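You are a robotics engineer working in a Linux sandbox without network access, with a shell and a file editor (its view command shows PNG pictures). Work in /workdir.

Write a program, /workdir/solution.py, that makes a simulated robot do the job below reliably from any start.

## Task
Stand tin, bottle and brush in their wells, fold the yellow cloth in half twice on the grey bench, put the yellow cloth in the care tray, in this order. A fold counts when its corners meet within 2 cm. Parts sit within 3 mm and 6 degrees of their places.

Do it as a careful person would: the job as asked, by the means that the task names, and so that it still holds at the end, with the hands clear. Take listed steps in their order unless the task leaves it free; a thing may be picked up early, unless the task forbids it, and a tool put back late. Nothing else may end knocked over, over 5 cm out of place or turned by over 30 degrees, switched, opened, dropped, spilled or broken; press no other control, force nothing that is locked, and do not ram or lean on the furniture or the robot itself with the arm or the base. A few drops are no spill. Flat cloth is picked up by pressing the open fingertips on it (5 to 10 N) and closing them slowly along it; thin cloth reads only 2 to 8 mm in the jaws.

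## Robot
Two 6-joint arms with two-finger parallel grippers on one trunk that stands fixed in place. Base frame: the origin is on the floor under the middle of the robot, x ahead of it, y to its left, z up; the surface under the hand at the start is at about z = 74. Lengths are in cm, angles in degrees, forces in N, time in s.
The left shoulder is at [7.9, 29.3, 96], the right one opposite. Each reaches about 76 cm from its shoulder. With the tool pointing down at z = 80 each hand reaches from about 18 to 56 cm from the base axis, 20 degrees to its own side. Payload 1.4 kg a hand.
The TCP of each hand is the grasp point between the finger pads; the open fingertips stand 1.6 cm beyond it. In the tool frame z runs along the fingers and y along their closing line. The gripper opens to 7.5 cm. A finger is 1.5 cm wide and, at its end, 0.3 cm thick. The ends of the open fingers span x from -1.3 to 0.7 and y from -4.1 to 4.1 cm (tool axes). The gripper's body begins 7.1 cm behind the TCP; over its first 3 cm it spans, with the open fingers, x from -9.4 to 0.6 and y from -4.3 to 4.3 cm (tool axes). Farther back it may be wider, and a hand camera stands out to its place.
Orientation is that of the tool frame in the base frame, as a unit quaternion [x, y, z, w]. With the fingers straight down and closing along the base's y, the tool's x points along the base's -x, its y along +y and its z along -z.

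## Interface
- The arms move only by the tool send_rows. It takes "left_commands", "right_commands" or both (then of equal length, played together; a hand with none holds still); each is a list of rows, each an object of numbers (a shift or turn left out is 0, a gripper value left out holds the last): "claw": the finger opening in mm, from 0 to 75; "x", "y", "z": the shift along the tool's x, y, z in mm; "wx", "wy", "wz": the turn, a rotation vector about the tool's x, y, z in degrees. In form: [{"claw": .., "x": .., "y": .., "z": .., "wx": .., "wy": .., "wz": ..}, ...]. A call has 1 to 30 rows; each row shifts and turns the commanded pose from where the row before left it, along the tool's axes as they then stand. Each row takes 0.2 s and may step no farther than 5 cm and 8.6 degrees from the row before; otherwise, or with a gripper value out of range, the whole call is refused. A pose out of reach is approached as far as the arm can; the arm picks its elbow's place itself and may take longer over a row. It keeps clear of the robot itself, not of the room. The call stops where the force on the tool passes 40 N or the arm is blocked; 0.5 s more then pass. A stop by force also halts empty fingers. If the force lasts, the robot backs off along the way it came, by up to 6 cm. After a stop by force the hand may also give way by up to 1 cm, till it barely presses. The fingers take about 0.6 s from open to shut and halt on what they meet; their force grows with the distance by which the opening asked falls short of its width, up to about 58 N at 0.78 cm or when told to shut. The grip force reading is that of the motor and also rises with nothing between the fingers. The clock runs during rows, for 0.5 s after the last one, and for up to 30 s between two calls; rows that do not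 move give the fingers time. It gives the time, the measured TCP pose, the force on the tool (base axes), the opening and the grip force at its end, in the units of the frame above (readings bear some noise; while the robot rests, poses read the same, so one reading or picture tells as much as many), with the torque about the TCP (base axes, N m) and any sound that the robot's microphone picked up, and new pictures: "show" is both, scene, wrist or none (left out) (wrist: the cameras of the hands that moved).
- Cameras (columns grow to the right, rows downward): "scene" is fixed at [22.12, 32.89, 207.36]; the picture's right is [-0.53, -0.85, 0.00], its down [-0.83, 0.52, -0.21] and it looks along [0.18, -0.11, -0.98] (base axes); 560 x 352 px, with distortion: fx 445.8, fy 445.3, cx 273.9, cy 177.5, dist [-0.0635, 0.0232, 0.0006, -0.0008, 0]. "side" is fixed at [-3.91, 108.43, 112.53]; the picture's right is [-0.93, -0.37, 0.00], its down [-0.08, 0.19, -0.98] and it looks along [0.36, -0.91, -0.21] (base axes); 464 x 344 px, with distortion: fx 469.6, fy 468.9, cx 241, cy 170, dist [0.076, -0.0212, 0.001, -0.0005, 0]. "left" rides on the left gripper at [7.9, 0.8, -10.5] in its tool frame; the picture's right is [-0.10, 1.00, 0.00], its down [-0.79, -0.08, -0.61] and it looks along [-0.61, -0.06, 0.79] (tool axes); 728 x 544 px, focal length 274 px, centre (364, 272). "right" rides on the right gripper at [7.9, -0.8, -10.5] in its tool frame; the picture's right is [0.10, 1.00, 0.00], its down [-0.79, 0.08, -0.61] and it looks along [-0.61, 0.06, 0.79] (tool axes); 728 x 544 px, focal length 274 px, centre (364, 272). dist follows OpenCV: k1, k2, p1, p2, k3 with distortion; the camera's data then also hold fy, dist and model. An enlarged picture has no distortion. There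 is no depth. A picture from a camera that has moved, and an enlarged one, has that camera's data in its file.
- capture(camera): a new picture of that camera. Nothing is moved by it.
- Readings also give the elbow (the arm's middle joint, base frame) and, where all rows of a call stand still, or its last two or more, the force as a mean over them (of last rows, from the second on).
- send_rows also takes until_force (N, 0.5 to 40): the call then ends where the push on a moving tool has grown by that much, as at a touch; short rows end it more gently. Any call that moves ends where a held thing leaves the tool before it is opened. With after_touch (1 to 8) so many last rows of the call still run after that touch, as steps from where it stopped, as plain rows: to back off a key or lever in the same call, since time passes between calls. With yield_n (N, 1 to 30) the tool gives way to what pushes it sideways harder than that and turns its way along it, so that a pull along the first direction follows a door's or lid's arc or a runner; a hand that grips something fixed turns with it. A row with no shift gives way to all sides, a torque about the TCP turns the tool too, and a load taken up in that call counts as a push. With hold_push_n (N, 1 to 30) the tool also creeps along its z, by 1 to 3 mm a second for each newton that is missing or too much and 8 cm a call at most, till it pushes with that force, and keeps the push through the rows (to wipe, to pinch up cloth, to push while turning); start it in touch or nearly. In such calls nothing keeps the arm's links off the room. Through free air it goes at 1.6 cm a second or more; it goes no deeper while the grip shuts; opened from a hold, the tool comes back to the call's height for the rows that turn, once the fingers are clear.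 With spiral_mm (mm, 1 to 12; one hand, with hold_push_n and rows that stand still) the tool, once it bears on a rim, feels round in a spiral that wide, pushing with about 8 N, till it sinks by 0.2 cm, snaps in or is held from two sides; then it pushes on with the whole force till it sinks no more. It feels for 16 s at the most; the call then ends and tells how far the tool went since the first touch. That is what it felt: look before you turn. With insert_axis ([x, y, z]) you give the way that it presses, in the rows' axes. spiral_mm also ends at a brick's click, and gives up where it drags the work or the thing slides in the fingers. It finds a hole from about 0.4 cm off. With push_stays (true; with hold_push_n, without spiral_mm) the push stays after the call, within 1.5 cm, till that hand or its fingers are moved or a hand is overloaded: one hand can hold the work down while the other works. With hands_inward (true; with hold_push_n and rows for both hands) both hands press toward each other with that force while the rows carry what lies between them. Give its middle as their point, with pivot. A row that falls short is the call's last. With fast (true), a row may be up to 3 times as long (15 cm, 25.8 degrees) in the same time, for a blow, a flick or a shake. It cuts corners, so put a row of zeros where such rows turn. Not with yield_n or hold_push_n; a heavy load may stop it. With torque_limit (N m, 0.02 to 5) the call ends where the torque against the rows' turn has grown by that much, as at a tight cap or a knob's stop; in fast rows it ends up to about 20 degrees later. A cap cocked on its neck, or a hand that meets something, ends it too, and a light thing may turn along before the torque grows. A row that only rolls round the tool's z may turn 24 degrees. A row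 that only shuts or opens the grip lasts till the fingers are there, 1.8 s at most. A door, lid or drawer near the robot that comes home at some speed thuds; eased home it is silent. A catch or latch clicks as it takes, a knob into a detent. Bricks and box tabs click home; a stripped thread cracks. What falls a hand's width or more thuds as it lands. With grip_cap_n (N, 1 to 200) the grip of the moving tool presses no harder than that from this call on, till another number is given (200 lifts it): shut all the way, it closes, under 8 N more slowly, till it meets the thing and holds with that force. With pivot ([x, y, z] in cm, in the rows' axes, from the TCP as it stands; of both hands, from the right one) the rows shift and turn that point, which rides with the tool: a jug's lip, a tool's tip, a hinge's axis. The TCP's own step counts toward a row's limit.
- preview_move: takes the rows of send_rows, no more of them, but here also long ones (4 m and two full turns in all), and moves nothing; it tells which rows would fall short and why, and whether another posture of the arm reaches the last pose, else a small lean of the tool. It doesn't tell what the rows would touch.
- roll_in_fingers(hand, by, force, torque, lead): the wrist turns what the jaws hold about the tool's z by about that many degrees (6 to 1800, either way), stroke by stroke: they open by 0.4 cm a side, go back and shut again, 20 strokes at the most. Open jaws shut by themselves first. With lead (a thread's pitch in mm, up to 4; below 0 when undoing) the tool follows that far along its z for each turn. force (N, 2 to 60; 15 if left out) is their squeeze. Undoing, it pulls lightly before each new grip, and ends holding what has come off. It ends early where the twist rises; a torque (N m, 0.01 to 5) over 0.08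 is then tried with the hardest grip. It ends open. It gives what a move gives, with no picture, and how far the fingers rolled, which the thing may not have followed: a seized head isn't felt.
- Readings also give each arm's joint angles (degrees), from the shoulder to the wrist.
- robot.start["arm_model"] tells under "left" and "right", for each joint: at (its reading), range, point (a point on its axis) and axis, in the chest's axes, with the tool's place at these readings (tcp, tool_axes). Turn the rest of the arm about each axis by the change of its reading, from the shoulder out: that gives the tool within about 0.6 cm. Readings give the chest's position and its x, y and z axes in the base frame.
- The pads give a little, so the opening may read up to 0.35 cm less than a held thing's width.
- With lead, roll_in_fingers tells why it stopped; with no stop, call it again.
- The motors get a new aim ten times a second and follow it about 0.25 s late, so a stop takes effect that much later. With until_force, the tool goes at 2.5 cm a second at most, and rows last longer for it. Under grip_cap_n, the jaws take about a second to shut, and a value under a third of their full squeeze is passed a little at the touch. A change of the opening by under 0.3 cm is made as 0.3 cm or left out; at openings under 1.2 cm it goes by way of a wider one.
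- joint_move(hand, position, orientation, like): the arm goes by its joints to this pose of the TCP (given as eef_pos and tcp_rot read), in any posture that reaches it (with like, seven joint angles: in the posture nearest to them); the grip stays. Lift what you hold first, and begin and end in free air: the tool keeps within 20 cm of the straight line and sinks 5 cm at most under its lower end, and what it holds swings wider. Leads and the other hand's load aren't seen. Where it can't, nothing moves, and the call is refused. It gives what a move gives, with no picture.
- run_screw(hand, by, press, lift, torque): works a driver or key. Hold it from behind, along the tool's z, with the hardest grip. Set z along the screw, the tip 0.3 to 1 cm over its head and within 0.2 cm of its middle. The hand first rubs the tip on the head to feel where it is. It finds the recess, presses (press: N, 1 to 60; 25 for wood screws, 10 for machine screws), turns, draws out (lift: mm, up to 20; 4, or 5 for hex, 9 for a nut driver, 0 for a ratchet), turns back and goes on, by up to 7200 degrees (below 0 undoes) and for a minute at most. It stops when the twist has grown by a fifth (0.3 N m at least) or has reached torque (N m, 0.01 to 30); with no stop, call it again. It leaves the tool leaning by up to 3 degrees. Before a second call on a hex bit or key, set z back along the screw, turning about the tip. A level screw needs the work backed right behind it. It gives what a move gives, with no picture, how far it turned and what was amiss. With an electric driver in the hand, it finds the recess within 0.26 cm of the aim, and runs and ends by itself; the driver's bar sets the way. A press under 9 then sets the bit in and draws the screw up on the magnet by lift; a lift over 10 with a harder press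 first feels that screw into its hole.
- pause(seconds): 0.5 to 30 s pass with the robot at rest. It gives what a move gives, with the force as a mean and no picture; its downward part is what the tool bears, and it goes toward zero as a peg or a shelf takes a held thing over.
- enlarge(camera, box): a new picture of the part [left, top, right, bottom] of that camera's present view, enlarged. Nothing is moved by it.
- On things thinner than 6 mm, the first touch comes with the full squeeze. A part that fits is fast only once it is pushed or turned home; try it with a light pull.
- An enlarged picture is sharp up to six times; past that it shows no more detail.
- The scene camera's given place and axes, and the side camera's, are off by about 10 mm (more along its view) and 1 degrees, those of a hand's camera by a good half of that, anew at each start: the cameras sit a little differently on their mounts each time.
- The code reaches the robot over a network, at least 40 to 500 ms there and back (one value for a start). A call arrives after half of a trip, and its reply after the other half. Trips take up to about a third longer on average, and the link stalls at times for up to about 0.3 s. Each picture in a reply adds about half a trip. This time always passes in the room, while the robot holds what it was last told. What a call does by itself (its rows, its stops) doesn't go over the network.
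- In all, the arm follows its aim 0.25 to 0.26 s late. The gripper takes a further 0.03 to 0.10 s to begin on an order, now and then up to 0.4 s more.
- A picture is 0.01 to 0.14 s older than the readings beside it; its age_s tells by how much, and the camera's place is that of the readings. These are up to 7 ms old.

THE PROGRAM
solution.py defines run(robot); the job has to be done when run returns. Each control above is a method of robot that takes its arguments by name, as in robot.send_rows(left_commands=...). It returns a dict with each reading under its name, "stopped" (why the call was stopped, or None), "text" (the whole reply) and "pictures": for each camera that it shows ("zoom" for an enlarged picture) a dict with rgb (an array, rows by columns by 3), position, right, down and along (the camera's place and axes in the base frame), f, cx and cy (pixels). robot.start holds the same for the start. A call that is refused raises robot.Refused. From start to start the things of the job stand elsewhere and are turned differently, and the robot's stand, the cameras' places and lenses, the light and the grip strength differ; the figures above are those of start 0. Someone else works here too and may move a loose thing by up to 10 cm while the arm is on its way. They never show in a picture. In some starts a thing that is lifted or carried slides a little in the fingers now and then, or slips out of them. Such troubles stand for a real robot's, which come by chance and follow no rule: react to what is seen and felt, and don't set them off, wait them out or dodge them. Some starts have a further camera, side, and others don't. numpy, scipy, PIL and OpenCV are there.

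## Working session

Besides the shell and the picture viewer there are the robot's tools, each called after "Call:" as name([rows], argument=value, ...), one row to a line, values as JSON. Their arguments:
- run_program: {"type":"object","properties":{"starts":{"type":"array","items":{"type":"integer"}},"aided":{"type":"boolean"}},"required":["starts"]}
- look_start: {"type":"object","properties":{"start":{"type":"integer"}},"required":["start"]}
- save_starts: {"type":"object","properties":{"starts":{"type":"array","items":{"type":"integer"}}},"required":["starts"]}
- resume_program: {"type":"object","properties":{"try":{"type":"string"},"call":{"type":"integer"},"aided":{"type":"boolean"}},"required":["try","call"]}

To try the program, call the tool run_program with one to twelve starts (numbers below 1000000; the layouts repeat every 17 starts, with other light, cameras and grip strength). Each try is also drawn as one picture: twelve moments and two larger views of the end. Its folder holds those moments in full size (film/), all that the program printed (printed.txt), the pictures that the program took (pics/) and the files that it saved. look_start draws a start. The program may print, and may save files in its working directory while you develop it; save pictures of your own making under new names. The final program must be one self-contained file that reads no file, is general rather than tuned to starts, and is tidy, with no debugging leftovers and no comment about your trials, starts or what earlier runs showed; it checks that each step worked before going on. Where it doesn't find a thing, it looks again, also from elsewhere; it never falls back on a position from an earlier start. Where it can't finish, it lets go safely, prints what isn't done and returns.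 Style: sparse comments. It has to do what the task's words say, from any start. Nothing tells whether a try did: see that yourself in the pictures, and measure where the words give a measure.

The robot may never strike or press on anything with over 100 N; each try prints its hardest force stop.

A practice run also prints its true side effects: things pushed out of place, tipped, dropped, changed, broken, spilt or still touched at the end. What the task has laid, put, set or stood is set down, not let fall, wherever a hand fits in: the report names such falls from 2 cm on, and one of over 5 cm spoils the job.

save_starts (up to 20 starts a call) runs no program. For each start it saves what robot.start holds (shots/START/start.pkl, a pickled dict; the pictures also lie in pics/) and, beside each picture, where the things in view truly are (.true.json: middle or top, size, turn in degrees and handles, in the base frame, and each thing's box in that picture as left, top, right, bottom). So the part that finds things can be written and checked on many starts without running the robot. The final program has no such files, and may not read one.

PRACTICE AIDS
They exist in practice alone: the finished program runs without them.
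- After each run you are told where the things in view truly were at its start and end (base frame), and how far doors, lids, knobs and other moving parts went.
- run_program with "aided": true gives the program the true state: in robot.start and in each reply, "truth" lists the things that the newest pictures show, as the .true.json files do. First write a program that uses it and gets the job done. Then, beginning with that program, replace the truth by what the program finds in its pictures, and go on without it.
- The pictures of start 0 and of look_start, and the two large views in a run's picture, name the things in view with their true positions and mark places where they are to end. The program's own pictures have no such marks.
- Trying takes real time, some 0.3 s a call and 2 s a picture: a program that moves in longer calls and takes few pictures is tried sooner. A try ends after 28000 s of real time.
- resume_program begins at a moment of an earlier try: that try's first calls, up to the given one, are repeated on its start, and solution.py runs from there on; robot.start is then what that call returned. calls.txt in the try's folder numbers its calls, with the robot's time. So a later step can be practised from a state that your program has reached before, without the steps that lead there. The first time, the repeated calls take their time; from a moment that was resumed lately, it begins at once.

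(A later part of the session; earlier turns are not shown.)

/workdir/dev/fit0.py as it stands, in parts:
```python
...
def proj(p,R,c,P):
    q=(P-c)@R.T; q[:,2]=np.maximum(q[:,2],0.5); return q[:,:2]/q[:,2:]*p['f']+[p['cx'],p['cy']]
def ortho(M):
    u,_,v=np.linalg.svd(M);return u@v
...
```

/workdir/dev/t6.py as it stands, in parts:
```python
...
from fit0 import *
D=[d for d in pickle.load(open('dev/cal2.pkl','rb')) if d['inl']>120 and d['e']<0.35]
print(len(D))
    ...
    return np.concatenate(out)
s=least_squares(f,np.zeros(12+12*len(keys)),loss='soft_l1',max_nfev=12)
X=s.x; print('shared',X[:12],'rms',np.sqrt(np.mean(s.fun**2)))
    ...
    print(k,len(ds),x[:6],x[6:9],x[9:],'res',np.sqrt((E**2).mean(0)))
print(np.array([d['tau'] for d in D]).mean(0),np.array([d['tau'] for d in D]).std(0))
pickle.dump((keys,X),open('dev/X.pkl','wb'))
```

```bash
cd /workdir; python3 - <<'E'
s=open('dev/t6.py').read()
s=s.replace("if d['inl']>120 and d['e']<0.35]","if d['inl']>100 and d['e']<0.3 and np.linalg.norm(d['c']-d['c0'])<5 and d['inl']>0.7*d['m'][2].sum()]")
s=s.replace("loss='soft_l1',max_nfev=12","max_nfev=12")
s=s.replace("print(np.array([d['tau']","""    if len(sys.argv)>1 and str(k[0]) in sys.argv[1:]:
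        for d,e in zip(ds,E): print('    ',e,'j',np.linalg.lstsq(d['B'],-e,rcond=None)[0],d['tau'][1:5],d['inl'])
print(np.array([d['tau']""")
open('dev/t6.py','w').write(s)
E
time python3 dev/t6.py 0
```

```text
103
shared [ 0.    0.08 -0.04  0.41  0.05  0.08 -0.   -1.68  1.64  0.12  0.07  1.6 ] rms 1.4096223480791419
(0, 'left') 5 [ 1.5  -0.95  1.07 -4.02  2.5  -0.58] [-0.03  0.08  0.26] [-0.06 -0.52 -0.5 ] res [0.2  0.23 0.27 0.16 0.27 0.21]
     [-0.01 -0.29 -0.4   0.22  0.09 -0.11] j [ 0.16 -0.2   0.15  0.3  -0.19  0.54] [ 7.35  4.53 -0.13 -0.01] 116
     [-0.27  0.11 -0.09  0.11  0.57 -0.37] j [ 1.47  0.19 -1.01  0.75  0.77  1.4 ] [3.59 5.02 0.5  0.04] 145
     [-0.15  0.33  0.04 -0.01 -0.13  0.14] j [-0.06 -0.09  0.47 -0.57  0.24 -0.22] [9.54 5.11 0.61 0.  ] 155
     [-0.1   0.21 -0.21  0.04  0.03  0.09] j [ 0.05 -0.01  0.22 -0.29  0.26  0.21] [ 9.97  5.48  0.33 -0.07] 169
     [ 0.3   0.18 -0.4   0.26  0.06  0.21] j [ 0.11 -0.46  1.06 -0.94 -0.14  0.52] [9.8  5.1  0.06 0.03] 127
(0, 'right') 12 [ 1.69 -3.2   4.78 -8.49  0.99 -0.28] [-0.4   0.24 -0.81] [ 0.09 -0.11 -0.23] res [0.29 0.38 0.22 0.32 0.56 0.38]
     [-0.29  0.19  0.08  0.35  0.21 -0.01] j [-0.04 -1.12  1.58 -0.77 -0.15  0.05] [ 8.83  5.27  0.04 -0.06] 224
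     [-0.25  0.63  0.23  0.48  0.14  0.53] j [ 0.21 -1.43  3.17 -2.4   0.1   0.46] [ 9.55  5.06 -0.19  0.02] 181
     [0.12 0.32 0.32 0.08 0.35 0.1 ] j [-0.42 -0.66  1.21 -0.82  0.19 -0.14] [10.9   5.56  0.25  0.  ] 184
     [ 0.27  0.26  0.06 -0.18 -0.15 -0.86] j [ 0.35 -0.65 -1.35  1.67  0.34  0.36] [6.27 4.99 0.28 0.07] 203
     [-0.35 -0.67  0.1   0.04 -0.6  -0.31] j [ 0.69  0.68 -1.31  1.02 -0.81  0.64] [ 8.27  4.7  -0.32 -0.03] 130
     [0.34 0.24 0.31 0.67 0.47 0.29] j [-0.35 -2.67  5.58 -3.07  0.37 -0.12] [12.24  5.59  0.27  0.01] 223
     [-0.05  0.17  0.19 -0.07 -0.22 -0.36] j [ 0.3  -0.03 -0.88  0.76  0.02  0.49] [ 7.32  5.22  0.11 -0.04] 262
     [ 0.54  0.27 -0.28 -0.08 -0.82 -0.32] j [ 1.03  1.29 -2.64  1.63  0.79  0.52] [ 8.4   5.59  0.51 -0.07] 229
     [-0.2   0.57  0.27  0.61  1.05  0.45] j [-0.99 -3.25  6.45 -3.82 -0.03 -0.72] [11.35  5.4   0.09  0.  ] 250
     [ 0.45  0.1  -0.12 -0.18 -0.88  0.02] j [ 0.98  1.57 -2.31  1.    0.51  0.81] [ 8.73  5.    0.17 -0.02] 246
     [ 0.14  0.21  0.35 -0.09  0.58  0.05] j [-0.77 -0.44  0.79 -0.54  0.11 -0.46] [11.11  5.51  0.36 -0.05] 187
     [-0.04  0.32 -0.05 -0.   -0.34  0.33] j [ 0.42  0.44 -0.08 -0.67  0.16  0.37] [9.75 5.16 0.04 0.07] 274
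(2, 'left') 3 [ 0.35 -0.14 -0.02 -0.51  1.62  2.19] [-0.35 -0.31 -0.68] [-0.5  -0.41  0.27] res [0.13 0.11 0.08 0.04 0.12 0.16]
(2, 'right') 11 [ 0.06  1.17 -1.85  1.04 -0.52 -3.93] [-0.26  0.21 -0.92] [-0.02  0.54 -1.17] res [0.18 0.17 0.14 0.07 0.16 0.16]
(6, 'left') 9 [-0.65  0.51 -0.91  1.04 -0.18  1.54] [-1.09  0.33 -0.04] [-0.25 -0.11 -0.77] res [0.14 0.11 0.16 0.13 0.08 0.1 ]
(6, 'right') 7 [ 0.48  0.53 -0.44 -2.15  0.16 -2.11] [-0.38  0.09 -0.78] [ 0.2  -0.23  1.68] res [0.35 0.19 0.12 0.05 0.19 0.14]
(9, 'left') 3 [-0.26  0.36 -0.59 -0.22 -0.17  0.07] [-0.43 -0.05  0.03] [-0.13 -0.49 -0.3 ] res [0.06 0.11 0.04 0.1  0.04 0.2 ]
(9, 'right') 13 [ 0.87  0.62 -0.77 -0.61  1.57 -1.72] [-0.39  0.08 -0.53] [ 0.01  0.23 -0.17] res [0.17 0.13 0.15 0.06 0.11 0.11]
(11, 'left') 9 [ 1.07  0.28 -1.13 -0.77  2.79  0.28] [0.36 0.12 0.2 ] [-0.16 -0.22 -0.35] res [0.2  0.2  0.27 0.16 0.2  0.25]
(11, 'right') 13 [ 1.16 -1.65  1.79 -4.53  1.65 -1.87] [-0.6   0.04 -0.12] [-0.1  -0.86 -0.4 ] res [0.18 0.2  0.16 0.2  0.29 0.22]
(13, 'left') 6 [-0.56  1.23 -1.42  0.57 -0.64  0.87] [-0.34  0.22 -0.38] [ 0.43  0.23 -0.56] res [0.15 0.22 0.21 0.11 0.09 0.16]
(13, 'right') 12 [ 0.47 -0.44  1.13 -2.9   1.45  2.82] [-0.3  -0.67  0.32] [-0.24 -0.06 -0.88] res [0.08 0.22 0.12 0.17 0.15 0.09]
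[0.   9.26 5.27 0.21 0.01 0.  ] [0.   2.65 0.34 0.25 0.08 0.  ]
real	0m17.445s
user	0m18.517s
sys	0m0.108s
```

```bash
cd /workdir; cat > dev/t7.py <<'E'
import sys; sys.path.insert(0,'dev')
from fit0 import *
D=[d for d in pickle.load(open('dev/cal2.pkl','rb')) if d['inl']>100 and d['e']<0.3 and np.linalg.norm(d['c']-d['c0'])<5 and d['inl']>0.7*d['m'][2].sum()]
for k in [(0,'right'),(11,'right')]:
  for d in D:
    if (d['st'],d['h'])==k:
        q=np.array(d['r'][d['h']+'_joint angles'])[[0,1,3,4,5,6]]
        W=d['tcp']+d['Rt']@[-4.43,0,-16.6]; hd=np.arctan2(d['A'][1][0],d['A'][1][1]); Z=Rot.from_euler('z',hd).as_matrix()
        Rd=d['R'].T@d['R0']; Wt=d['c']+d['O']+Rd@(W-d['c0']-d['O']); Tt=d['c']+d['O']+Rd@(d['tcp']-d['c0']-d['O'])
        print(q,'rot(arm frame)',Z@np.degrees(Rot.from_matrix(Rd).as_rotvec()),'dW',Z@(Wt-W),'dT',Z@(Tt-d['tcp']),d['tau'][[1,3]])
  print()
E
python3 dev/t7.py
```

```text
[32.  24.2 90.2 63.8 98.9 71.5] rot(arm frame) [-1.27 -6.45  2.48] dW [-1.5   1.45  0.1 ] dT [0.37 1.07 0.08] [8.83 0.04]
[34.4 31.1 82.  73.5 90.1 71.4] rot(arm frame) [-1.52 -7.18  2.53] dW [-1.43  1.66 -0.26] dT [ 0.47  1.12 -0.66] [ 9.55 -0.19]
[19.1 38.  70.3 61.8 89.5 -5.8] rot(arm frame) [-1.56 -6.86  2.12] dW [-1.42  1.2   0.38] dT [0.65 0.71 0.34] [10.9   0.25]
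[ -0.2   8.5 123.   37.9  80.7 -67.7] rot(arm frame) [-1.13 -7.27  2.34] dW [-1.83  0.8   0.6 ] dT [0.38 0.57 0.96] [6.27 0.28]
[35.3 24.3 98.9 67.9 93.7 39. ] rot(arm frame) [-0.51 -6.55  2.71] dW [-0.98  1.83  0.16] dT [ 0.79  1.42 -0.51] [ 8.27 -0.32]
[ 11.8  50.   51.7  68.   87.4 -48.4] rot(arm frame) [-1.36 -6.7   2.13] dW [-1.61  1.07  0.27] dT [0.47 0.71 0.47] [12.24  0.27]
[ 12.1  14.  105.9  55.7  92.2 -42.3] rot(arm frame) [-0.88 -7.09  2.4 ] dW [-1.68  1.12  0.24] dT [0.55 0.82 0.19] [7.32 0.11]
[ 45.1  18.9 102.2  39.4  99.3  37.2] rot(arm frame) [-2.18 -6.03  2.5 ] dW [-0.84  2.13  0.49] dT [0.94 1.63 0.83] [8.4  0.51]
[21.  43.3 63.2 70.1 91.4 65.5] rot(arm frame) [-1.56 -6.69  2.32] dW [-1.66  0.93  0.16] dT [0.16 0.48 0.07] [11.35  0.09]
[ 40.8  25.4 103.   44.9  92.9  27.2] rot(arm frame) [-1.86 -6.3   2.65] dW [-0.8   2.07  0.22] dT [1.04 1.46 0.08] [8.73 0.17]
[20.6 40.2 77.8 48.4 96.  21.3] rot(arm frame) [-1.73 -6.41  2.01] dW [-1.36  1.08  0.53] dT [0.57 0.59 0.63] [11.11  0.36]
[35.1 31.9 87.7 58.3 84.7 42.6] rot(arm frame) [-1.69 -6.86  2.71] dW [-1.02  1.83  0.11] dT [ 0.76  1.26 -0.23] [9.75 0.04]

[ -3.8  16.1 118.2  40.3  96.3 -56.5] rot(arm frame) [-1.53 -4.23  2.95] dW [-1.23  0.21  0.07] dT [ 0.26 -0.23  0.21] [7.12 0.14]
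[ -6.2  25.2  88.7  63.   92.8 -55.9] rot(arm frame) [-1.18 -4.4   3.28] dW [-1.28 -0.03 -0.03] dT [ 0.25 -0.42  0.01] [9.   0.07]
[ 12.   42.2  74.3  43.9 101.   19.7] rot(arm frame) [-2.36 -3.68  2.52] dW [-1.44  0.96  0.15] dT [-0.26  0.36  0.38] [11.53  0.51]
[  6.3  57.4  37.7  76.   95.5 -20.5] rot(arm frame) [-1.79 -4.09  2.69] dW [-1.48  0.47  0.05] dT [-0.12 -0.1   0.09] [12.8   0.23]
[23.2 27.5 91.9 59.8 92.2 54. ] rot(arm frame) [-2.37 -4.38  3.03] dW [-1.44  1.45 -0.11] dT [-0.28  0.65 -0.36] [9.14 0.01]
[ 22.4  21.7 109.2  48.1  91.   67. ] rot(arm frame) [-2.12 -4.45  3.3 ] dW [-1.46  1.37 -0.05] dT [-0.35  0.69 -0.25] [7.96 0.02]
[ -7.6  21.  103.8  50.4  88.2   1.6] rot(arm frame) [-1.69 -4.49  2.72] dW [-1.58 -0.05 -0.03] dT [-0.26 -0.66 -0.22] [8.19 0.11]
[ 19.4  42.1  65.7  56.  106.5  47.3] rot(arm frame) [-2.35 -3.57  2.6 ] dW [-1.5   1.3   0.09] dT [-0.36  0.72  0.31] [11.55  0.43]
[ 21.5   8.2 123.9  51.   94.4  50.8] rot(arm frame) [-1.94 -4.55  2.99] dW [-1.41  1.11 -0.16] dT [-0.17  0.38 -0.46] [ 5.82 -0.1 ]
[  5.3  12.  120.6  36.9  87.1  -1.4] rot(arm frame) [-2.09 -4.82  2.62] dW [-1.62  0.46  0.08] dT [-0.2  -0.2   0.01] [6.73 0.27]
[22.  39.2 68.9 57.5 95.9 21.5] rot(arm frame) [-2.29 -4.07  2.71] dW [-1.36  1.22  0.15] dT [-0.12  0.58  0.22] [11.16  0.37]
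[ 18.8  11.9 107.1  46.9 102.   13.6] rot(arm frame) [-2.37 -3.78  2.48] dW [-1.33  1.17  0.16] dT [-0.09  0.49  0.31] [7.29 0.37]
[-14.8  -3.7 123.3  56.8  96.6 -28.5] rot(arm frame) [-1.17 -4.17  3.13] dW [-1.44 -0.48 -0.  ] dT [-0.01 -0.94 -0.07] [4.64 0.08]
```

```bash
cd /workdir; cat > dev/t6.py <<'E'
import sys; sys.path.insert(0,'dev')
from fit0 import *
D=[d for d in pickle.load(open('dev/cal2.pkl','rb')) if d['inl']>100 and d['e']<0.3 and np.linalg.norm(d['c']-d['c0'])<5 and d['inl']>0.7*d['m'][2].sum()]
def rv(x): return cv2.Rodrigues(np.radians(np.asarray(x,float)))[0]
def pred(d,dq,mount,base):
    R=rv(base[:3]);o=d['P'][0];t=base[3:]+o-R@o
    for a,p,x in zip(d['A'],d['P'],dq):
        Rj=rv(a*x); t=t+R@(p-Rj@p);R=R@Rj
    Rc=d['R0'].T@rv(mount[:3]); c=d['c0']+d['O']+d['R0'].T@mount[3:]
    return (R@Rc).T,R@c+t-d['O']
def raw(d,dq,mount,base):
    R,c=pred(d,dq,mount,base); return np.r_[np.degrees(cv2.Rodrigues(R.T@d['R'])[0].ravel()),c-d['c']]
keys=sorted({(d['st'],d['h']) for d in D})
for d in D:
    B=np.array([np.r_[a,np.cross(a,d['c']+d['O']-p)*np.pi/180] for a,p in zip(d['A'],d['P'])]).T
    C=np.linalg.inv(d['H'])+B@np.diag(np.array([.15,.1,.1,.15,.15,.15])**2)@B.T
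    d['Wh']=np.linalg.cholesky(np.linalg.inv(C)).T; d['B']=B
T0=np.array([0,9.2,5.3,0,0,0])
def dq(d,x,sh): return x[:6]+sh[:6]*(d['tau']-T0)+sh[6:12]*np.tanh(d['tau']/0.05)*[0,0,0,1,1,0]
N=18
def f(X):
    sh=X[:12]; out=[sh/3]
    for i,k in enumerate(keys):
        x=X[12+N*i:12+N+N*i]; out+=[x[:6]/3,x[6:9]/1.0,x[9:12]/1.0,x[12:15]/2,x[15:]/3]
        out+=[d['Wh']@raw(d,dq(d,x,sh),x[6:12],x[12:]) for d in D if (d['st'],d['h'])==k]
    return np.concatenate(out)
s=least_squares(f,np.zeros(12+N*len(keys)),max_nfev=8)
X=s.x; print('shared',X[:12],'rms',np.sqrt(np.mean(s.fun**2)))
for i,k in enumerate(keys):
    x=X[12+N*i:12+N+N*i]; ds=[d for d in D if (d['st'],d['h'])==k]
    E=np.array([raw(d,dq(d,x,X[:12]),x[6:12],x[12:]) for d in ds])
    print(k,len(ds),x[:6],'mnt',x[6:9],x[9:12],'base',x[12:15],x[15:],'res',np.sqrt((E**2).mean(0)))
pickle.dump((keys,X),open('dev/X.pkl','wb'))
E
time python3 dev/t6.py
```

```text
shared [ 0.    0.04 -0.08  0.31  0.86  0.53 -0.    0.    0.    0.1   0.06  0.  ] rms 0.538615769778978
(0, 'left') 5 [ 0.23  0.61  0.67 -3.55  1.31 -1.36] mnt [-0.16  0.18  0.24] [ 0.35 -0.56 -0.39] base [ 0.19 -1.51 -0.09] [-1.22 -0.42  0.07] res [0.05 0.1  0.1  0.05 0.05 0.08]
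(0, 'right') 12 [-0.01  1.16 -0.12 -6.77  0.6  -2.37] mnt [-0.08  0.07 -0.2 ] [-0.19  0.19  0.49] base [ 0.09 -1.22 -0.01] [-2.95  0.32  0.21] res [0.12 0.21 0.19 0.06 0.09 0.15]
(2, 'left') 3 [-0.05  0.55  0.29 -0.36  0.91  2.26] mnt [-0.28 -0.66 -0.81] [-0.06  0.03  0.22] base [ 0.2  -1.17  0.02] [-0.71  0.03 -0.33] res [0.11 0.1  0.12 0.06 0.06 0.08]
(2, 'right') 11 [ 0.11  0.39  0.33  0.84 -0.66 -4.2 ] mnt [-0.18 -0.09 -0.66] [ 0.09  0.72 -1.55] base [ 0.09 -0.83  0.06] [ 0.5  -0.01 -0.46] res [0.11 0.12 0.15 0.03 0.11 0.1 ]
(6, 'left') 9 [-0.18  0.06 -0.09  1.65 -0.51  2.  ] mnt [-1.    0.23 -0.03] [-0.33  0.03 -1.08] base [ 0.05 -0.75  0.08] [ 0.3   0.31 -0.72] res [0.07 0.09 0.14 0.06 0.06 0.07]
(6, 'right') 7 [ 0.03  1.12 -0.21 -1.71 -0.26 -2.74] mnt [ 0.   -0.14 -0.57] [ 0.1  -0.05  1.95] base [ 0.13 -1.26  0.03] [-0.65  0.09 -0.26] res [0.12 0.07 0.11 0.03 0.08 0.03]
(9, 'left') 3 [-0.34 -0.75  0.94  0.42 -0.79 -0.08] mnt [-0.47 -0.13 -0.07] [-0.1  -0.39 -0.46] base [ 0.07 -0.79  0.16] [ 0.05 -0.27 -0.73] res [0.04 0.08 0.12 0.05 0.01 0.03]
(9, 'right') 13 [ 0.36  0.67  0.47 -0.64  1.87 -2.31] mnt [-0.3   0.04 -0.3 ] [-0.02  0.32 -0.31] base [ 0.21 -1.01  0.15] [ 0.04  0.36 -0.19] res [0.12 0.06 0.14 0.04 0.09 0.05]
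(11, 'left') 9 [ 0.07  0.54  0.31 -0.97  1.97 -0.32] mnt [ 0.46 -0.13 -0.  ] [-0.13 -0.16 -0.18] base [ 0.01 -1.48 -0.03] [-0.56 -0.44 -0.  ] res [0.16 0.18 0.22 0.1  0.12 0.18]
(11, 'right') 13 [ 0.39  0.69 -0.13 -3.97  1.64 -2.41] mnt [-0.15  0.07 -0.21] [-0.27 -0.31  0.08] base [ 0.28 -1.06  0.19] [-1.8   0.25 -0.14] res [0.11 0.09 0.16 0.05 0.1  0.06]
(13, 'left') 6 [-0.29  0.95  0.06  0.29 -1.41  1.23] mnt [-0.19  0.08 -0.22] [ 0.43  0.22 -0.64] base [ 0.19 -0.99  0.14] [0.21 0.16 0.03] res [0.09 0.19 0.17 0.07 0.06 0.07]
(13, 'right') 12 [ 0.38  0.33  0.11 -1.65  1.39  3.13] mnt [-0.26 -0.57  0.07] [-0.26 -0.06 -0.66] base [ 0.02 -0.72  0.17] [-0.68 -0.18 -0.24] res [0.08 0.12 0.11 0.05 0.1  0.05]
real	0m16.201s
user	0m17.063s
sys	0m0.100s
```

```bash
cd /workdir; cat > dev/t8.py <<'E'
import pickle,numpy as np,cv2
D=pickle.load(open('dev/cal2.pkl','rb'))
out=[]
for st,h in ((9,'right'),(6,'right')):
    ims=[d['p']['rgb'] for d in D if d['st']==st and d['h']==h and d['r'][h+'_grip_width']>7.3]
    m=np.max(ims,0)[200:470,20:660]
    out.append(cv2.resize((255*(m/255.)**0.6).astype(np.uint8),None,fx=2,fy=2,interpolation=cv2.INTER_CUBIC))
cv2.imwrite('t.png',np.vstack(out)[...,::-1])
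E
python3 dev/t8.py
```

```text
(no output)
```

View /workdir/t.png

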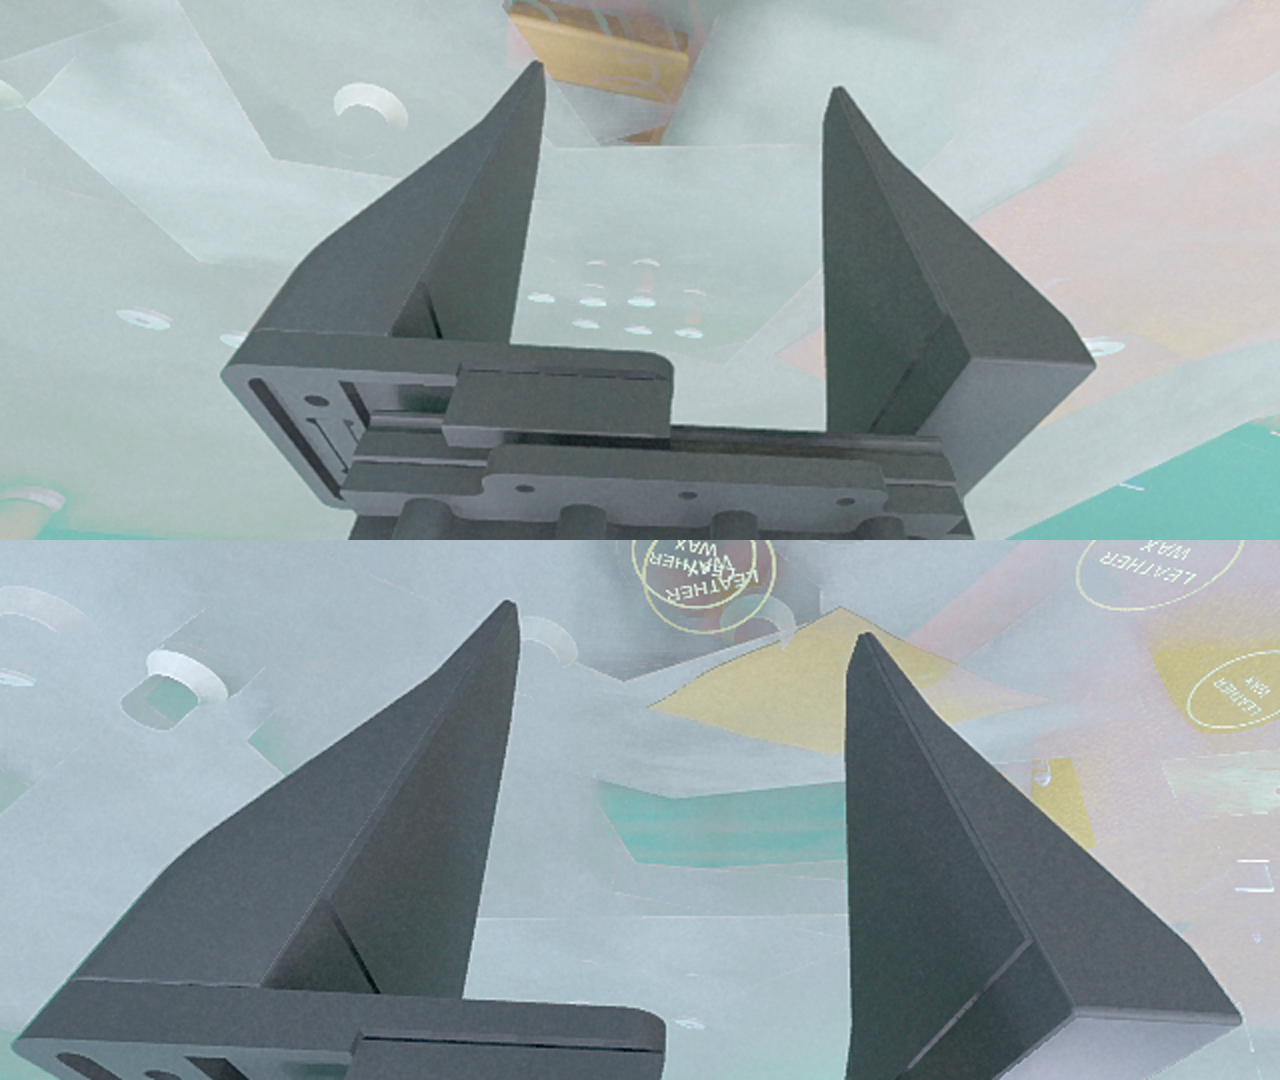

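```bash
cd /workdir; cat > dev/t9.py <<'E'
import sys; sys.path.insert(0,'dev')
from fit0 import *
D=pickle.load(open('dev/cal2.pkl','rb'))
def marks(ims):
    g=np.max([im.astype(np.float32).mean(2) for im in ims],0)
    g=cv2.GaussianBlur(g,(0,0),0.7)
    lo=np.percentile(g[330:400,150:580],12); hi=np.percentile(g[200:300,200:530],60)
    n,lab,st,_=cv2.connectedComponentsWithStats((g<(lo+hi)/2+0.1*(hi-lo)).astype(np.uint8))
    m=lab==np.bincount(lab[470:520,300:430].ravel(),minlength=2)[1:].argmax()+1
    out=[]
    V,U=np.nonzero(m)
    for sel,d in (((U<364)&(V>180),(0.3,-1)),((U>=364)&(V>180),(-0.3,-1)),((V>300)&(V<490),(-1,-0.2)),((V>300)&(V<490),(1,-0.2))):
        s=U[sel]*d[0]+V[sel]*d[1]; u,v=U[sel][s.argmax()],V[sel][s.argmax()]
        u0,v0=max(u-9,0),v-9
        w=cv2.resize(g[v0:v+10,u0:u+10],None,fx=8,fy=8,interpolation=cv2.INTER_CUBIC)
        a,b=np.percentile(w,[4,80]); vv,uu=np.nonzero(w<(a+b)/2); P=np.c_[(uu+.5)/8-.5+u0,(vv+.5)/8-.5+v0]
        s=P@d/np.hypot(*d); out.append(P[s>s.max()-1.5].mean(0))
    return np.array(out)
keys=sorted({(d['st'],d['h']) for d in D}); M={}
for k in keys:
    ds=[d for d in D if (d['st'],d['h'])==k and d['r'][k[1]+'_grip_width']>7.3]
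    M[k]=marks([d['p']['rgb'] for d in ds]); print(k,M[k].ravel())
def rv(x): return cv2.Rodrigues(np.radians(np.asarray(x,float)))[0]
NOM={}
for h in('left','right'):
    ds=[d for d in D if d['h']==h]
    NOM[h]=(ortho(np.mean([d['R0']@d['Rt'] for d in ds],0)),np.mean([d['Rt'].T@(d['c0']+d['O']-d['tcp']) for d in ds],0)); print(np.array2string(NOM[h][0],precision=4),np.array2string(NOM[h][1],precision=3))
def f(X):
    P=np.array([[X[0],-3.9,X[1]],[X[0],3.9,X[1]],X[2:5],X[5:8]]); out=[]
    for i,k in enumerate(keys):
        m=X[8+6*i:14+6*i]; R0,c0=NOM[k[1]]
        R=(R0.T@rv(m[:3])).T; c=c0+R0.T@m[3:]
        out+=[(proj(ds[0]['p'],R,c,P)-M[k]).ravel()/0.5,m/[.5,.5,.5,.35,.35,.9]]
    return np.concatenate(out)
s=least_squares(f,np.r_[0.55,1.55,0.7,-6,-6,0.7,6,-6,np.zeros(72)])
print(s.x[:8]); K,X=pickle.load(open('dev/X.pkl','rb'))
for i,k in enumerate(keys): print(k,s.x[8+6*i:14+6*i],X[12+18*i+6:12+18*i+12],s.fun[14*i:14*i+8]*0.5)
E
python3 dev/t9.py
```

```text
(0, 'left') [283.11 258.51 430.56 246.24   0.04 332.68 575.44 411.02]
(0, 'right') [289.47 229.02 445.47 243.61 117.97 395.44 589.19 389.98]
(2, 'left') [298.68 252.37 449.91 239.39 172.49 394.99 619.36 409.06]
(2, 'right') [294.97 227.93 415.86 175.59 163.91 357.08 540.26 358.7 ]
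(6, 'left') [300.32 249.43 439.99 237.17 195.07 375.9  577.98 381.15]
(6, 'right') [274.34 230.82 451.8  246.92  26.99 452.16 639.19 437.94]
(9, 'left') [291.45 252.42 437.49 240.85   0.3  307.82 585.24 399.08]
(9, 'right') [288.66 230.93 438.2  243.78 130.94 386.3  566.38 381.03]
(11, 'left') [293.71 248.66 440.3  236.7  172.11 381.64 593.09 389.59]
(11, 'right') [293.34 242.55 445.28 255.31 136.04 413.21 581.8  404.02]
(13, 'left') [283.48 243.69 429.32 231.73 156.68 373.5  570.41 380.39]
(13, 'right') [300.07 239.2  445.07 252.18 160.07 392.37 571.44 388.13]
[[-0.0974  0.9952 -0.0003]
 [-0.7872 -0.0772 -0.6119]
 [-0.609  -0.0593  0.7909]] [  7.915   0.778 -10.514]
[[ 0.0976  0.9952 -0.0003]
 [-0.7869  0.077  -0.6123]
 [-0.6094  0.06    0.7906]] [  7.907  -0.776 -10.517]
[ 0.3   2.06  6.24 -1.66 -9.42 -1.5   7.39 -5.51]
(0, 'left') [ 4.35  0.85 -3.02  0.19  0.43  0.08] [-0.16  0.18  0.24  0.35 -0.56 -0.39] [ 2.14 -2.59  0.15  5.14 -0.28  0.32 -0.06 -3.14]
(0, 'right') [-0.71 -1.1   3.89  0.01  0.13  0.74] [-0.08  0.07 -0.2  -0.19  0.19  0.49] [-0.36  3.11 -2.38 -9.25  0.24 -0.18 -0.2   5.57]
(2, 'left') [ 2.94  4.07 -2.62 -1.58  0.36  0.82] [-0.28 -0.66 -0.81 -0.06  0.03  0.22] [ 0.93 -2.16  2.52  6.02 -0.25  0.17 -0.3  -3.72]
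(2, 'right') [-9.31 -6.25  7.61  1.81 -0.58 -0.95] [-0.18 -0.09 -0.66  0.09  0.72 -1.55] [ -6.66 -12.94  11.42  29.95  -1.19   0.76   0.6  -15.4 ]
(6, 'left') [-0.5   1.3  -0.43 -0.7  -0.2  -0.65] [-1.    0.23 -0.03 -0.33  0.03 -1.08] [ 0.38 -0.49  0.33  1.52 -0.15  0.05  0.04 -0.91]
(6, 'right') [ 1.88  1.33  2.28 -0.4   0.25  2.59] [ 0.   -0.14 -0.57  0.1  -0.05  1.95] [ 1.19  2.34 -0.34 -4.96  0.03 -0.03 -1.06  2.02]
(9, 'left') [ 3.55 -1.36 -2.08  0.44  0.6   0.07] [-0.47 -0.13 -0.07 -0.1  -0.39 -0.46] [ 0.4  -1.81 -0.57  2.09 -0.05  0.23  0.38 -1.19]
(9, 'right') [-2.05 -2.65  4.49  0.68 -0.14  0.07] [-0.3   0.04 -0.3  -0.02  0.32 -0.31] [-0.86  3.14 -3.11 -9.79  0.5  -0.38  0.12  6.55]
(11, 'left') [ 1.1   3.72 -1.15 -1.17  0.15  0.2 ] [ 0.46 -0.13 -0.   -0.13 -0.16 -0.18] [ 0.95 -0.79  1.43  2.79 -0.24  0.12 -0.35 -1.97]
(11, 'right') [ 0.52 -2.7   3.57  0.41 -0.15  0.28] [-0.15  0.07 -0.21 -0.27 -0.31  0.08] [-0.14  2.1  -3.27 -8.23  0.37 -0.18  0.08  5.07]
(13, 'left') [-0.19  5.08 -1.19 -1.    0.09 -0.02] [-0.19  0.08 -0.22  0.43  0.22 -0.64] [ 1.48 -0.87  1.14  3.37 -0.31  0.12 -0.26 -2.32]
(13, 'right') [-1.42 -5.28  4.73  0.99 -0.36 -0.33] [-0.26 -0.57  0.07 -0.26 -0.06 -0.66] [ -1.64   3.35  -3.62 -10.95   0.82  -0.51   0.12   7.27]
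```

```bash
cd /workdir; cat > dev/t10.py <<'E'
import sys; sys.path.insert(0,'dev')
from fit0 import *
D=pickle.load(open('dev/cal2.pkl','rb')); K,X=pickle.load(open('dev/X.pkl','rb'))
def rv(x): return cv2.Rodrigues(np.radians(np.asarray(x,float)))[0]
def nom(h):
    s=1 if h=='left' else -1
    return ortho(np.array([[-0.0975*s,0.9952,0],[-0.787,-0.0771*s,-0.6121],[-0.6092,-0.0597*s,0.7907]])),np.array([7.91,0.777*s,-10.515])
p=D[0]['p']
IM={}
for k in K:
    for w in (7.5,5.0,2.5):
        ims=[d['p']['rgb'].astype(np.float32).mean(2) for d in D if (d['st'],d['h'])==k and abs(d['r'][k[1]+'_grip_width']-w)<0.07]
        if ims: IM[k,w]=gaussian_filter(np.max(ims,0),0.7)
k=(9,'right'); m=X[12+18*K.index(k)+6:12+18*K.index(k)+12]; R0,c0=nom(k[1]); R=(R0.T@rv(m[:3])).T; c=c0+R0.T@m[3:]
def back(X_,Y_,ax,val):
    d=R.T@np.array([(20+X_/2-.25-364)/274,(200+Y_/2-.25-272)/274,1]); return c+d*(val-c[ax])/d[ax]
for q in [(539,61),(530,65),(480,122),(315,247),(295,269),(221,373),(845,90),(892,152),(1067,321),(1096,364),(972,359),(945,315),(392,333),(422,283)]: print(q,back(*q,0,0.65))
for q in [(544,66),(545,100),(535,170),(520,280),(510,340)]: print(q,back(*q,1,-3.75))
for q in [(832,90),(823,122),(823,200),(826,300),(827,425)]: print(q,back(*q,1,3.75))
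pickle.dump(IM,open('dev/IM.pkl','wb'))
E
python3 dev/t10.py
```

```text
(539, 61) [ 0.65 -3.87  1.2 ]
(530, 65) [ 0.65 -4.04  0.97]
(480, 122) [ 0.65 -4.52 -1.53]
(315, 247) [ 0.65 -6.01 -5.13]
(295, 269) [ 0.65 -6.08 -5.58]
(221, 373) [ 0.65 -6.07 -7.25]
(845, 90) [0.65 4.   1.13]
(892, 152) [ 0.65  4.51 -1.37]
(1067, 321) [ 0.65  6.22 -5.6 ]
(1096, 364) [ 0.65  6.26 -6.36]
(972, 359) [ 0.65  4.25 -6.4 ]
(945, 315) [ 0.65  4.12 -5.64]
(392, 333) [ 0.65 -4.24 -6.55]
(422, 283) [ 0.65 -4.15 -5.68]
(544, 66) [ 0.52 -3.75  1.19]
(545, 100) [-0.42 -3.75  1.05]
(535, 170) [-1.53 -3.75 -0.47]
(520, 280) [-3.19 -3.75 -2.6 ]
(510, 340) [-3.86 -3.75 -3.78]
(832, 90) [0.47 3.75 1.37]
(823, 122) [-0.53  3.75  1.3 ]
(823, 200) [-1.83  3.75 -0.43]
(826, 300) [-3.18  3.75 -2.6 ]
(827, 425) [-4.82  3.75 -4.89]
```

```bash
cd /workdir; cat > dev/t11.py <<'E'
import sys; sys.path.insert(0,'dev')
from fit0 import *
K,X=pickle.load(open('dev/X.pkl','rb')); IM=pickle.load(open('dev/IM.pkl','rb'))
def rv(x): return cv2.Rodrigues(np.radians(np.asarray(x,float)))[0]
def nom(h):
    s=1 if h=='left' else -1
    return ortho(np.array([[-0.0975*s,0.9952,0],[-0.787,-0.0771*s,-0.6121],[-0.6092,-0.0597*s,0.7907]])),np.array([7.91,0.777*s,-10.515])
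p=dict(f=274.,cx=364.,cy=272.)
ZO=np.array([1.3,-1.1,-5.0]); ZI=np.array([1.3,-0.2,-2.2,-3.6])
g0=np.r_[0.28,0.77,2.3, -0.6,-1.65,-3.1,-4.0, 0.55, 0.65,0.65, 2.35,-6.1]
def model(g,w):
    P=[];T=[];N=[]
    for s in(-1,1):
        def seg(a,b,n,out):
            a=np.array([a[0],s*(w/2+a[1]),a[2]]);b=np.array([b[0],s*(w/2+b[1]),b[2]])
            for t in np.linspace(0,1,n+2)[1:-1]: P.append(a+t*(b-a));T.append(b-a);N.append([out[0],s*out[1],out[2]])
        O=[(0.65,g[0],ZO[0]),(g[8],g[1],ZO[1]),(g[9],g[2],ZO[2])]
        seg(O[0],O[1],8,(0,1,0)); seg(O[1],O[2],10,(0,1,0))
        I=[(g[3+i],0,ZI[i]) for i in range(4)]
        for i in range(3): seg(I[i],I[i+1],4,(0,-1,0))
        seg((g[7],0.1,1.6),(g[7],0.2,1.6),4,(0,0,1))
    return np.array(P),np.array(T),np.array(N,float)
def cam(k,m):
    R0,c0=nom(k[1]); return (R0.T@rv(m[:3])).T,c0+R0.T@m[3:]
def srch(F,R,c,g,w,rad):
    P,T,N=model(g,w); u=proj(p,R,c,P); t=proj(p,R,c,P+T*0.01)-u; n=np.c_[t[:,1],-t[:,0]]; n/=np.linalg.norm(n,axis=1,keepdims=True)
    n*=np.sign(((proj(p,R,c,P+N*0.01)-u)*n).sum(1))[:,None]
    s=np.arange(-rad,rad+.1,0.5); Xs=u[:,None]+n[:,None]*s[None,:,None]
    V=map_coordinates(F,[Xs[...,1],Xs[...,0]],order=1); Dv=np.gradient(V,axis=1)*2; i=np.clip(Dv.argmax(1),1,len(s)-2); a=np.arange(len(i))
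    d0,d1,d2=Dv[a,i-1],Dv[a,i],Dv[a,i+1]; sub=np.clip(0.5*(d0-d2)/np.minimum(d0-2*d1+d2,-1e-6),-1,1)
    return u+n*(s[i]+sub*.5)[:,None],n,(d1>6)&(d1>=d0)&(d1>=d2)
M=np.array([X[12+18*i+6:12+18*i+12] for i in range(len(K))]); M0=M.copy(); g=g0.copy()
for rad in (14,10,6,4,3,3):
    S={kw:srch(IM[kw],*cam(kw[0],M[K.index(kw[0])]),g,kw[1],rad) for kw in IM}
    def f(x):
        g=x[:12];M=x[12:].reshape(-1,6); out=[(g-g0)/0.5,(M/[.5,.5,.5,.35,.35,.9]).ravel()]
        Ps={w:model(g,w)[0] for w in(7.5,5.0,2.5)}
        for (k,w),(q,n,ok) in S.items(): out.append(((proj(p,*cam(k,M[K.index(k)]),Ps[w][ok])-q[ok])*n[ok]).sum(1)/0.5)
        return np.concatenate(out)
    s=least_squares(f,np.r_[g,M.ravel()],loss='soft_l1',f_scale=max(rad/3,1.5),max_nfev=15); g=s.x[:12];M=s.x[12:].reshape(-1,6)
    print(rad,np.median(abs(s.fun[84:]))*0.5,np.array2string(g,precision=3))
for i,k in enumerate(K): print(k,M[i],M0[i])
print(M.mean(0),M0.mean(0),(M-M0).std(0))
E
time python3 dev/t11.py
```

```text
14 0.2316804033276598 [ 0.312  0.752  2.349 -0.703 -2.014 -3.173 -4.046  0.62   0.624  0.65   2.35  -6.1  ]
10 0.1942865386736537 [ 0.307  0.737  2.341 -0.746 -1.985 -3.126 -4.011  0.638  0.64   0.658  2.35  -6.1  ]
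6 0.17033932265394267 [ 0.309  0.739  2.346 -0.749 -1.99  -3.129 -4.024  0.641  0.639  0.656  2.35  -6.1  ]
4 0.15632710333235028 [ 0.312  0.739  2.349 -0.743 -1.987 -3.122 -4.023  0.644  0.643  0.656  2.35  -6.1  ]
3 0.14881618737735638 [ 0.313  0.74   2.355 -0.739 -1.984 -3.118 -4.03   0.644  0.643  0.651  2.35  -6.1  ]
3 0.14795010579246623 [ 0.313  0.74   2.355 -0.738 -1.984 -3.117 -4.028  0.644  0.643  0.651  2.35  -6.1  ]
(0, 'left') [-0.22 -0.08  0.15  0.4  -0.62 -0.23] [-0.16  0.18  0.24  0.35 -0.56 -0.39]
(0, 'right') [ 0.18  0.34 -0.31 -0.26  0.2   0.59] [-0.08  0.07 -0.2  -0.19  0.19  0.49]
(2, 'left') [ 0.06 -1.3  -0.08 -0.18 -0.26  0.09] [-0.28 -0.66 -0.81 -0.06  0.03  0.22]
(2, 'right') [ 0.11  0.14 -0.55 -0.02  0.53 -1.22] [-0.18 -0.09 -0.66  0.09  0.72 -1.55]
(6, 'left') [-0.84 -0.02  0.24 -0.33 -0.23 -1.07] [-1.    0.23 -0.03 -0.33  0.03 -1.08]
(6, 'right') [ 0.04 -0.23 -0.22  0.08 -0.14  2.12] [ 0.   -0.14 -0.57  0.1  -0.05  1.95]
(9, 'left') [-0.09  0.04 -0.33 -0.02 -0.28 -0.38] [-0.47 -0.13 -0.07 -0.1  -0.39 -0.46]
(9, 'right') [-0.14 -0.04  0.03  0.04  0.16 -0.05] [-0.3   0.04 -0.3  -0.02  0.32 -0.31]
(11, 'left') [ 0.56  0.02 -0.27 -0.15  0.08 -0.33] [ 0.46 -0.13 -0.   -0.13 -0.16 -0.18]
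(11, 'right') [ 0.01  0.2  -0.1  -0.33 -0.42  0.18] [-0.15  0.07 -0.21 -0.27 -0.31  0.08]
(13, 'left') [ 0.01  0.14 -0.17  0.38  0.23 -0.4 ] [-0.19  0.08 -0.22  0.43  0.22 -0.64]
(13, 'right') [ 0.15  0.04 -0.29 -0.46 -0.16 -0.45] [-0.26 -0.57  0.07 -0.26 -0.06 -0.66]
[-0.01 -0.06 -0.16 -0.07 -0.08 -0.1 ] [-0.22 -0.09 -0.23 -0.03 -0.   -0.21] [0.13 0.3  0.3  0.08 0.14 0.14]
real	0m5.822s
user	0m8.456s
sys	0m0.076s
```

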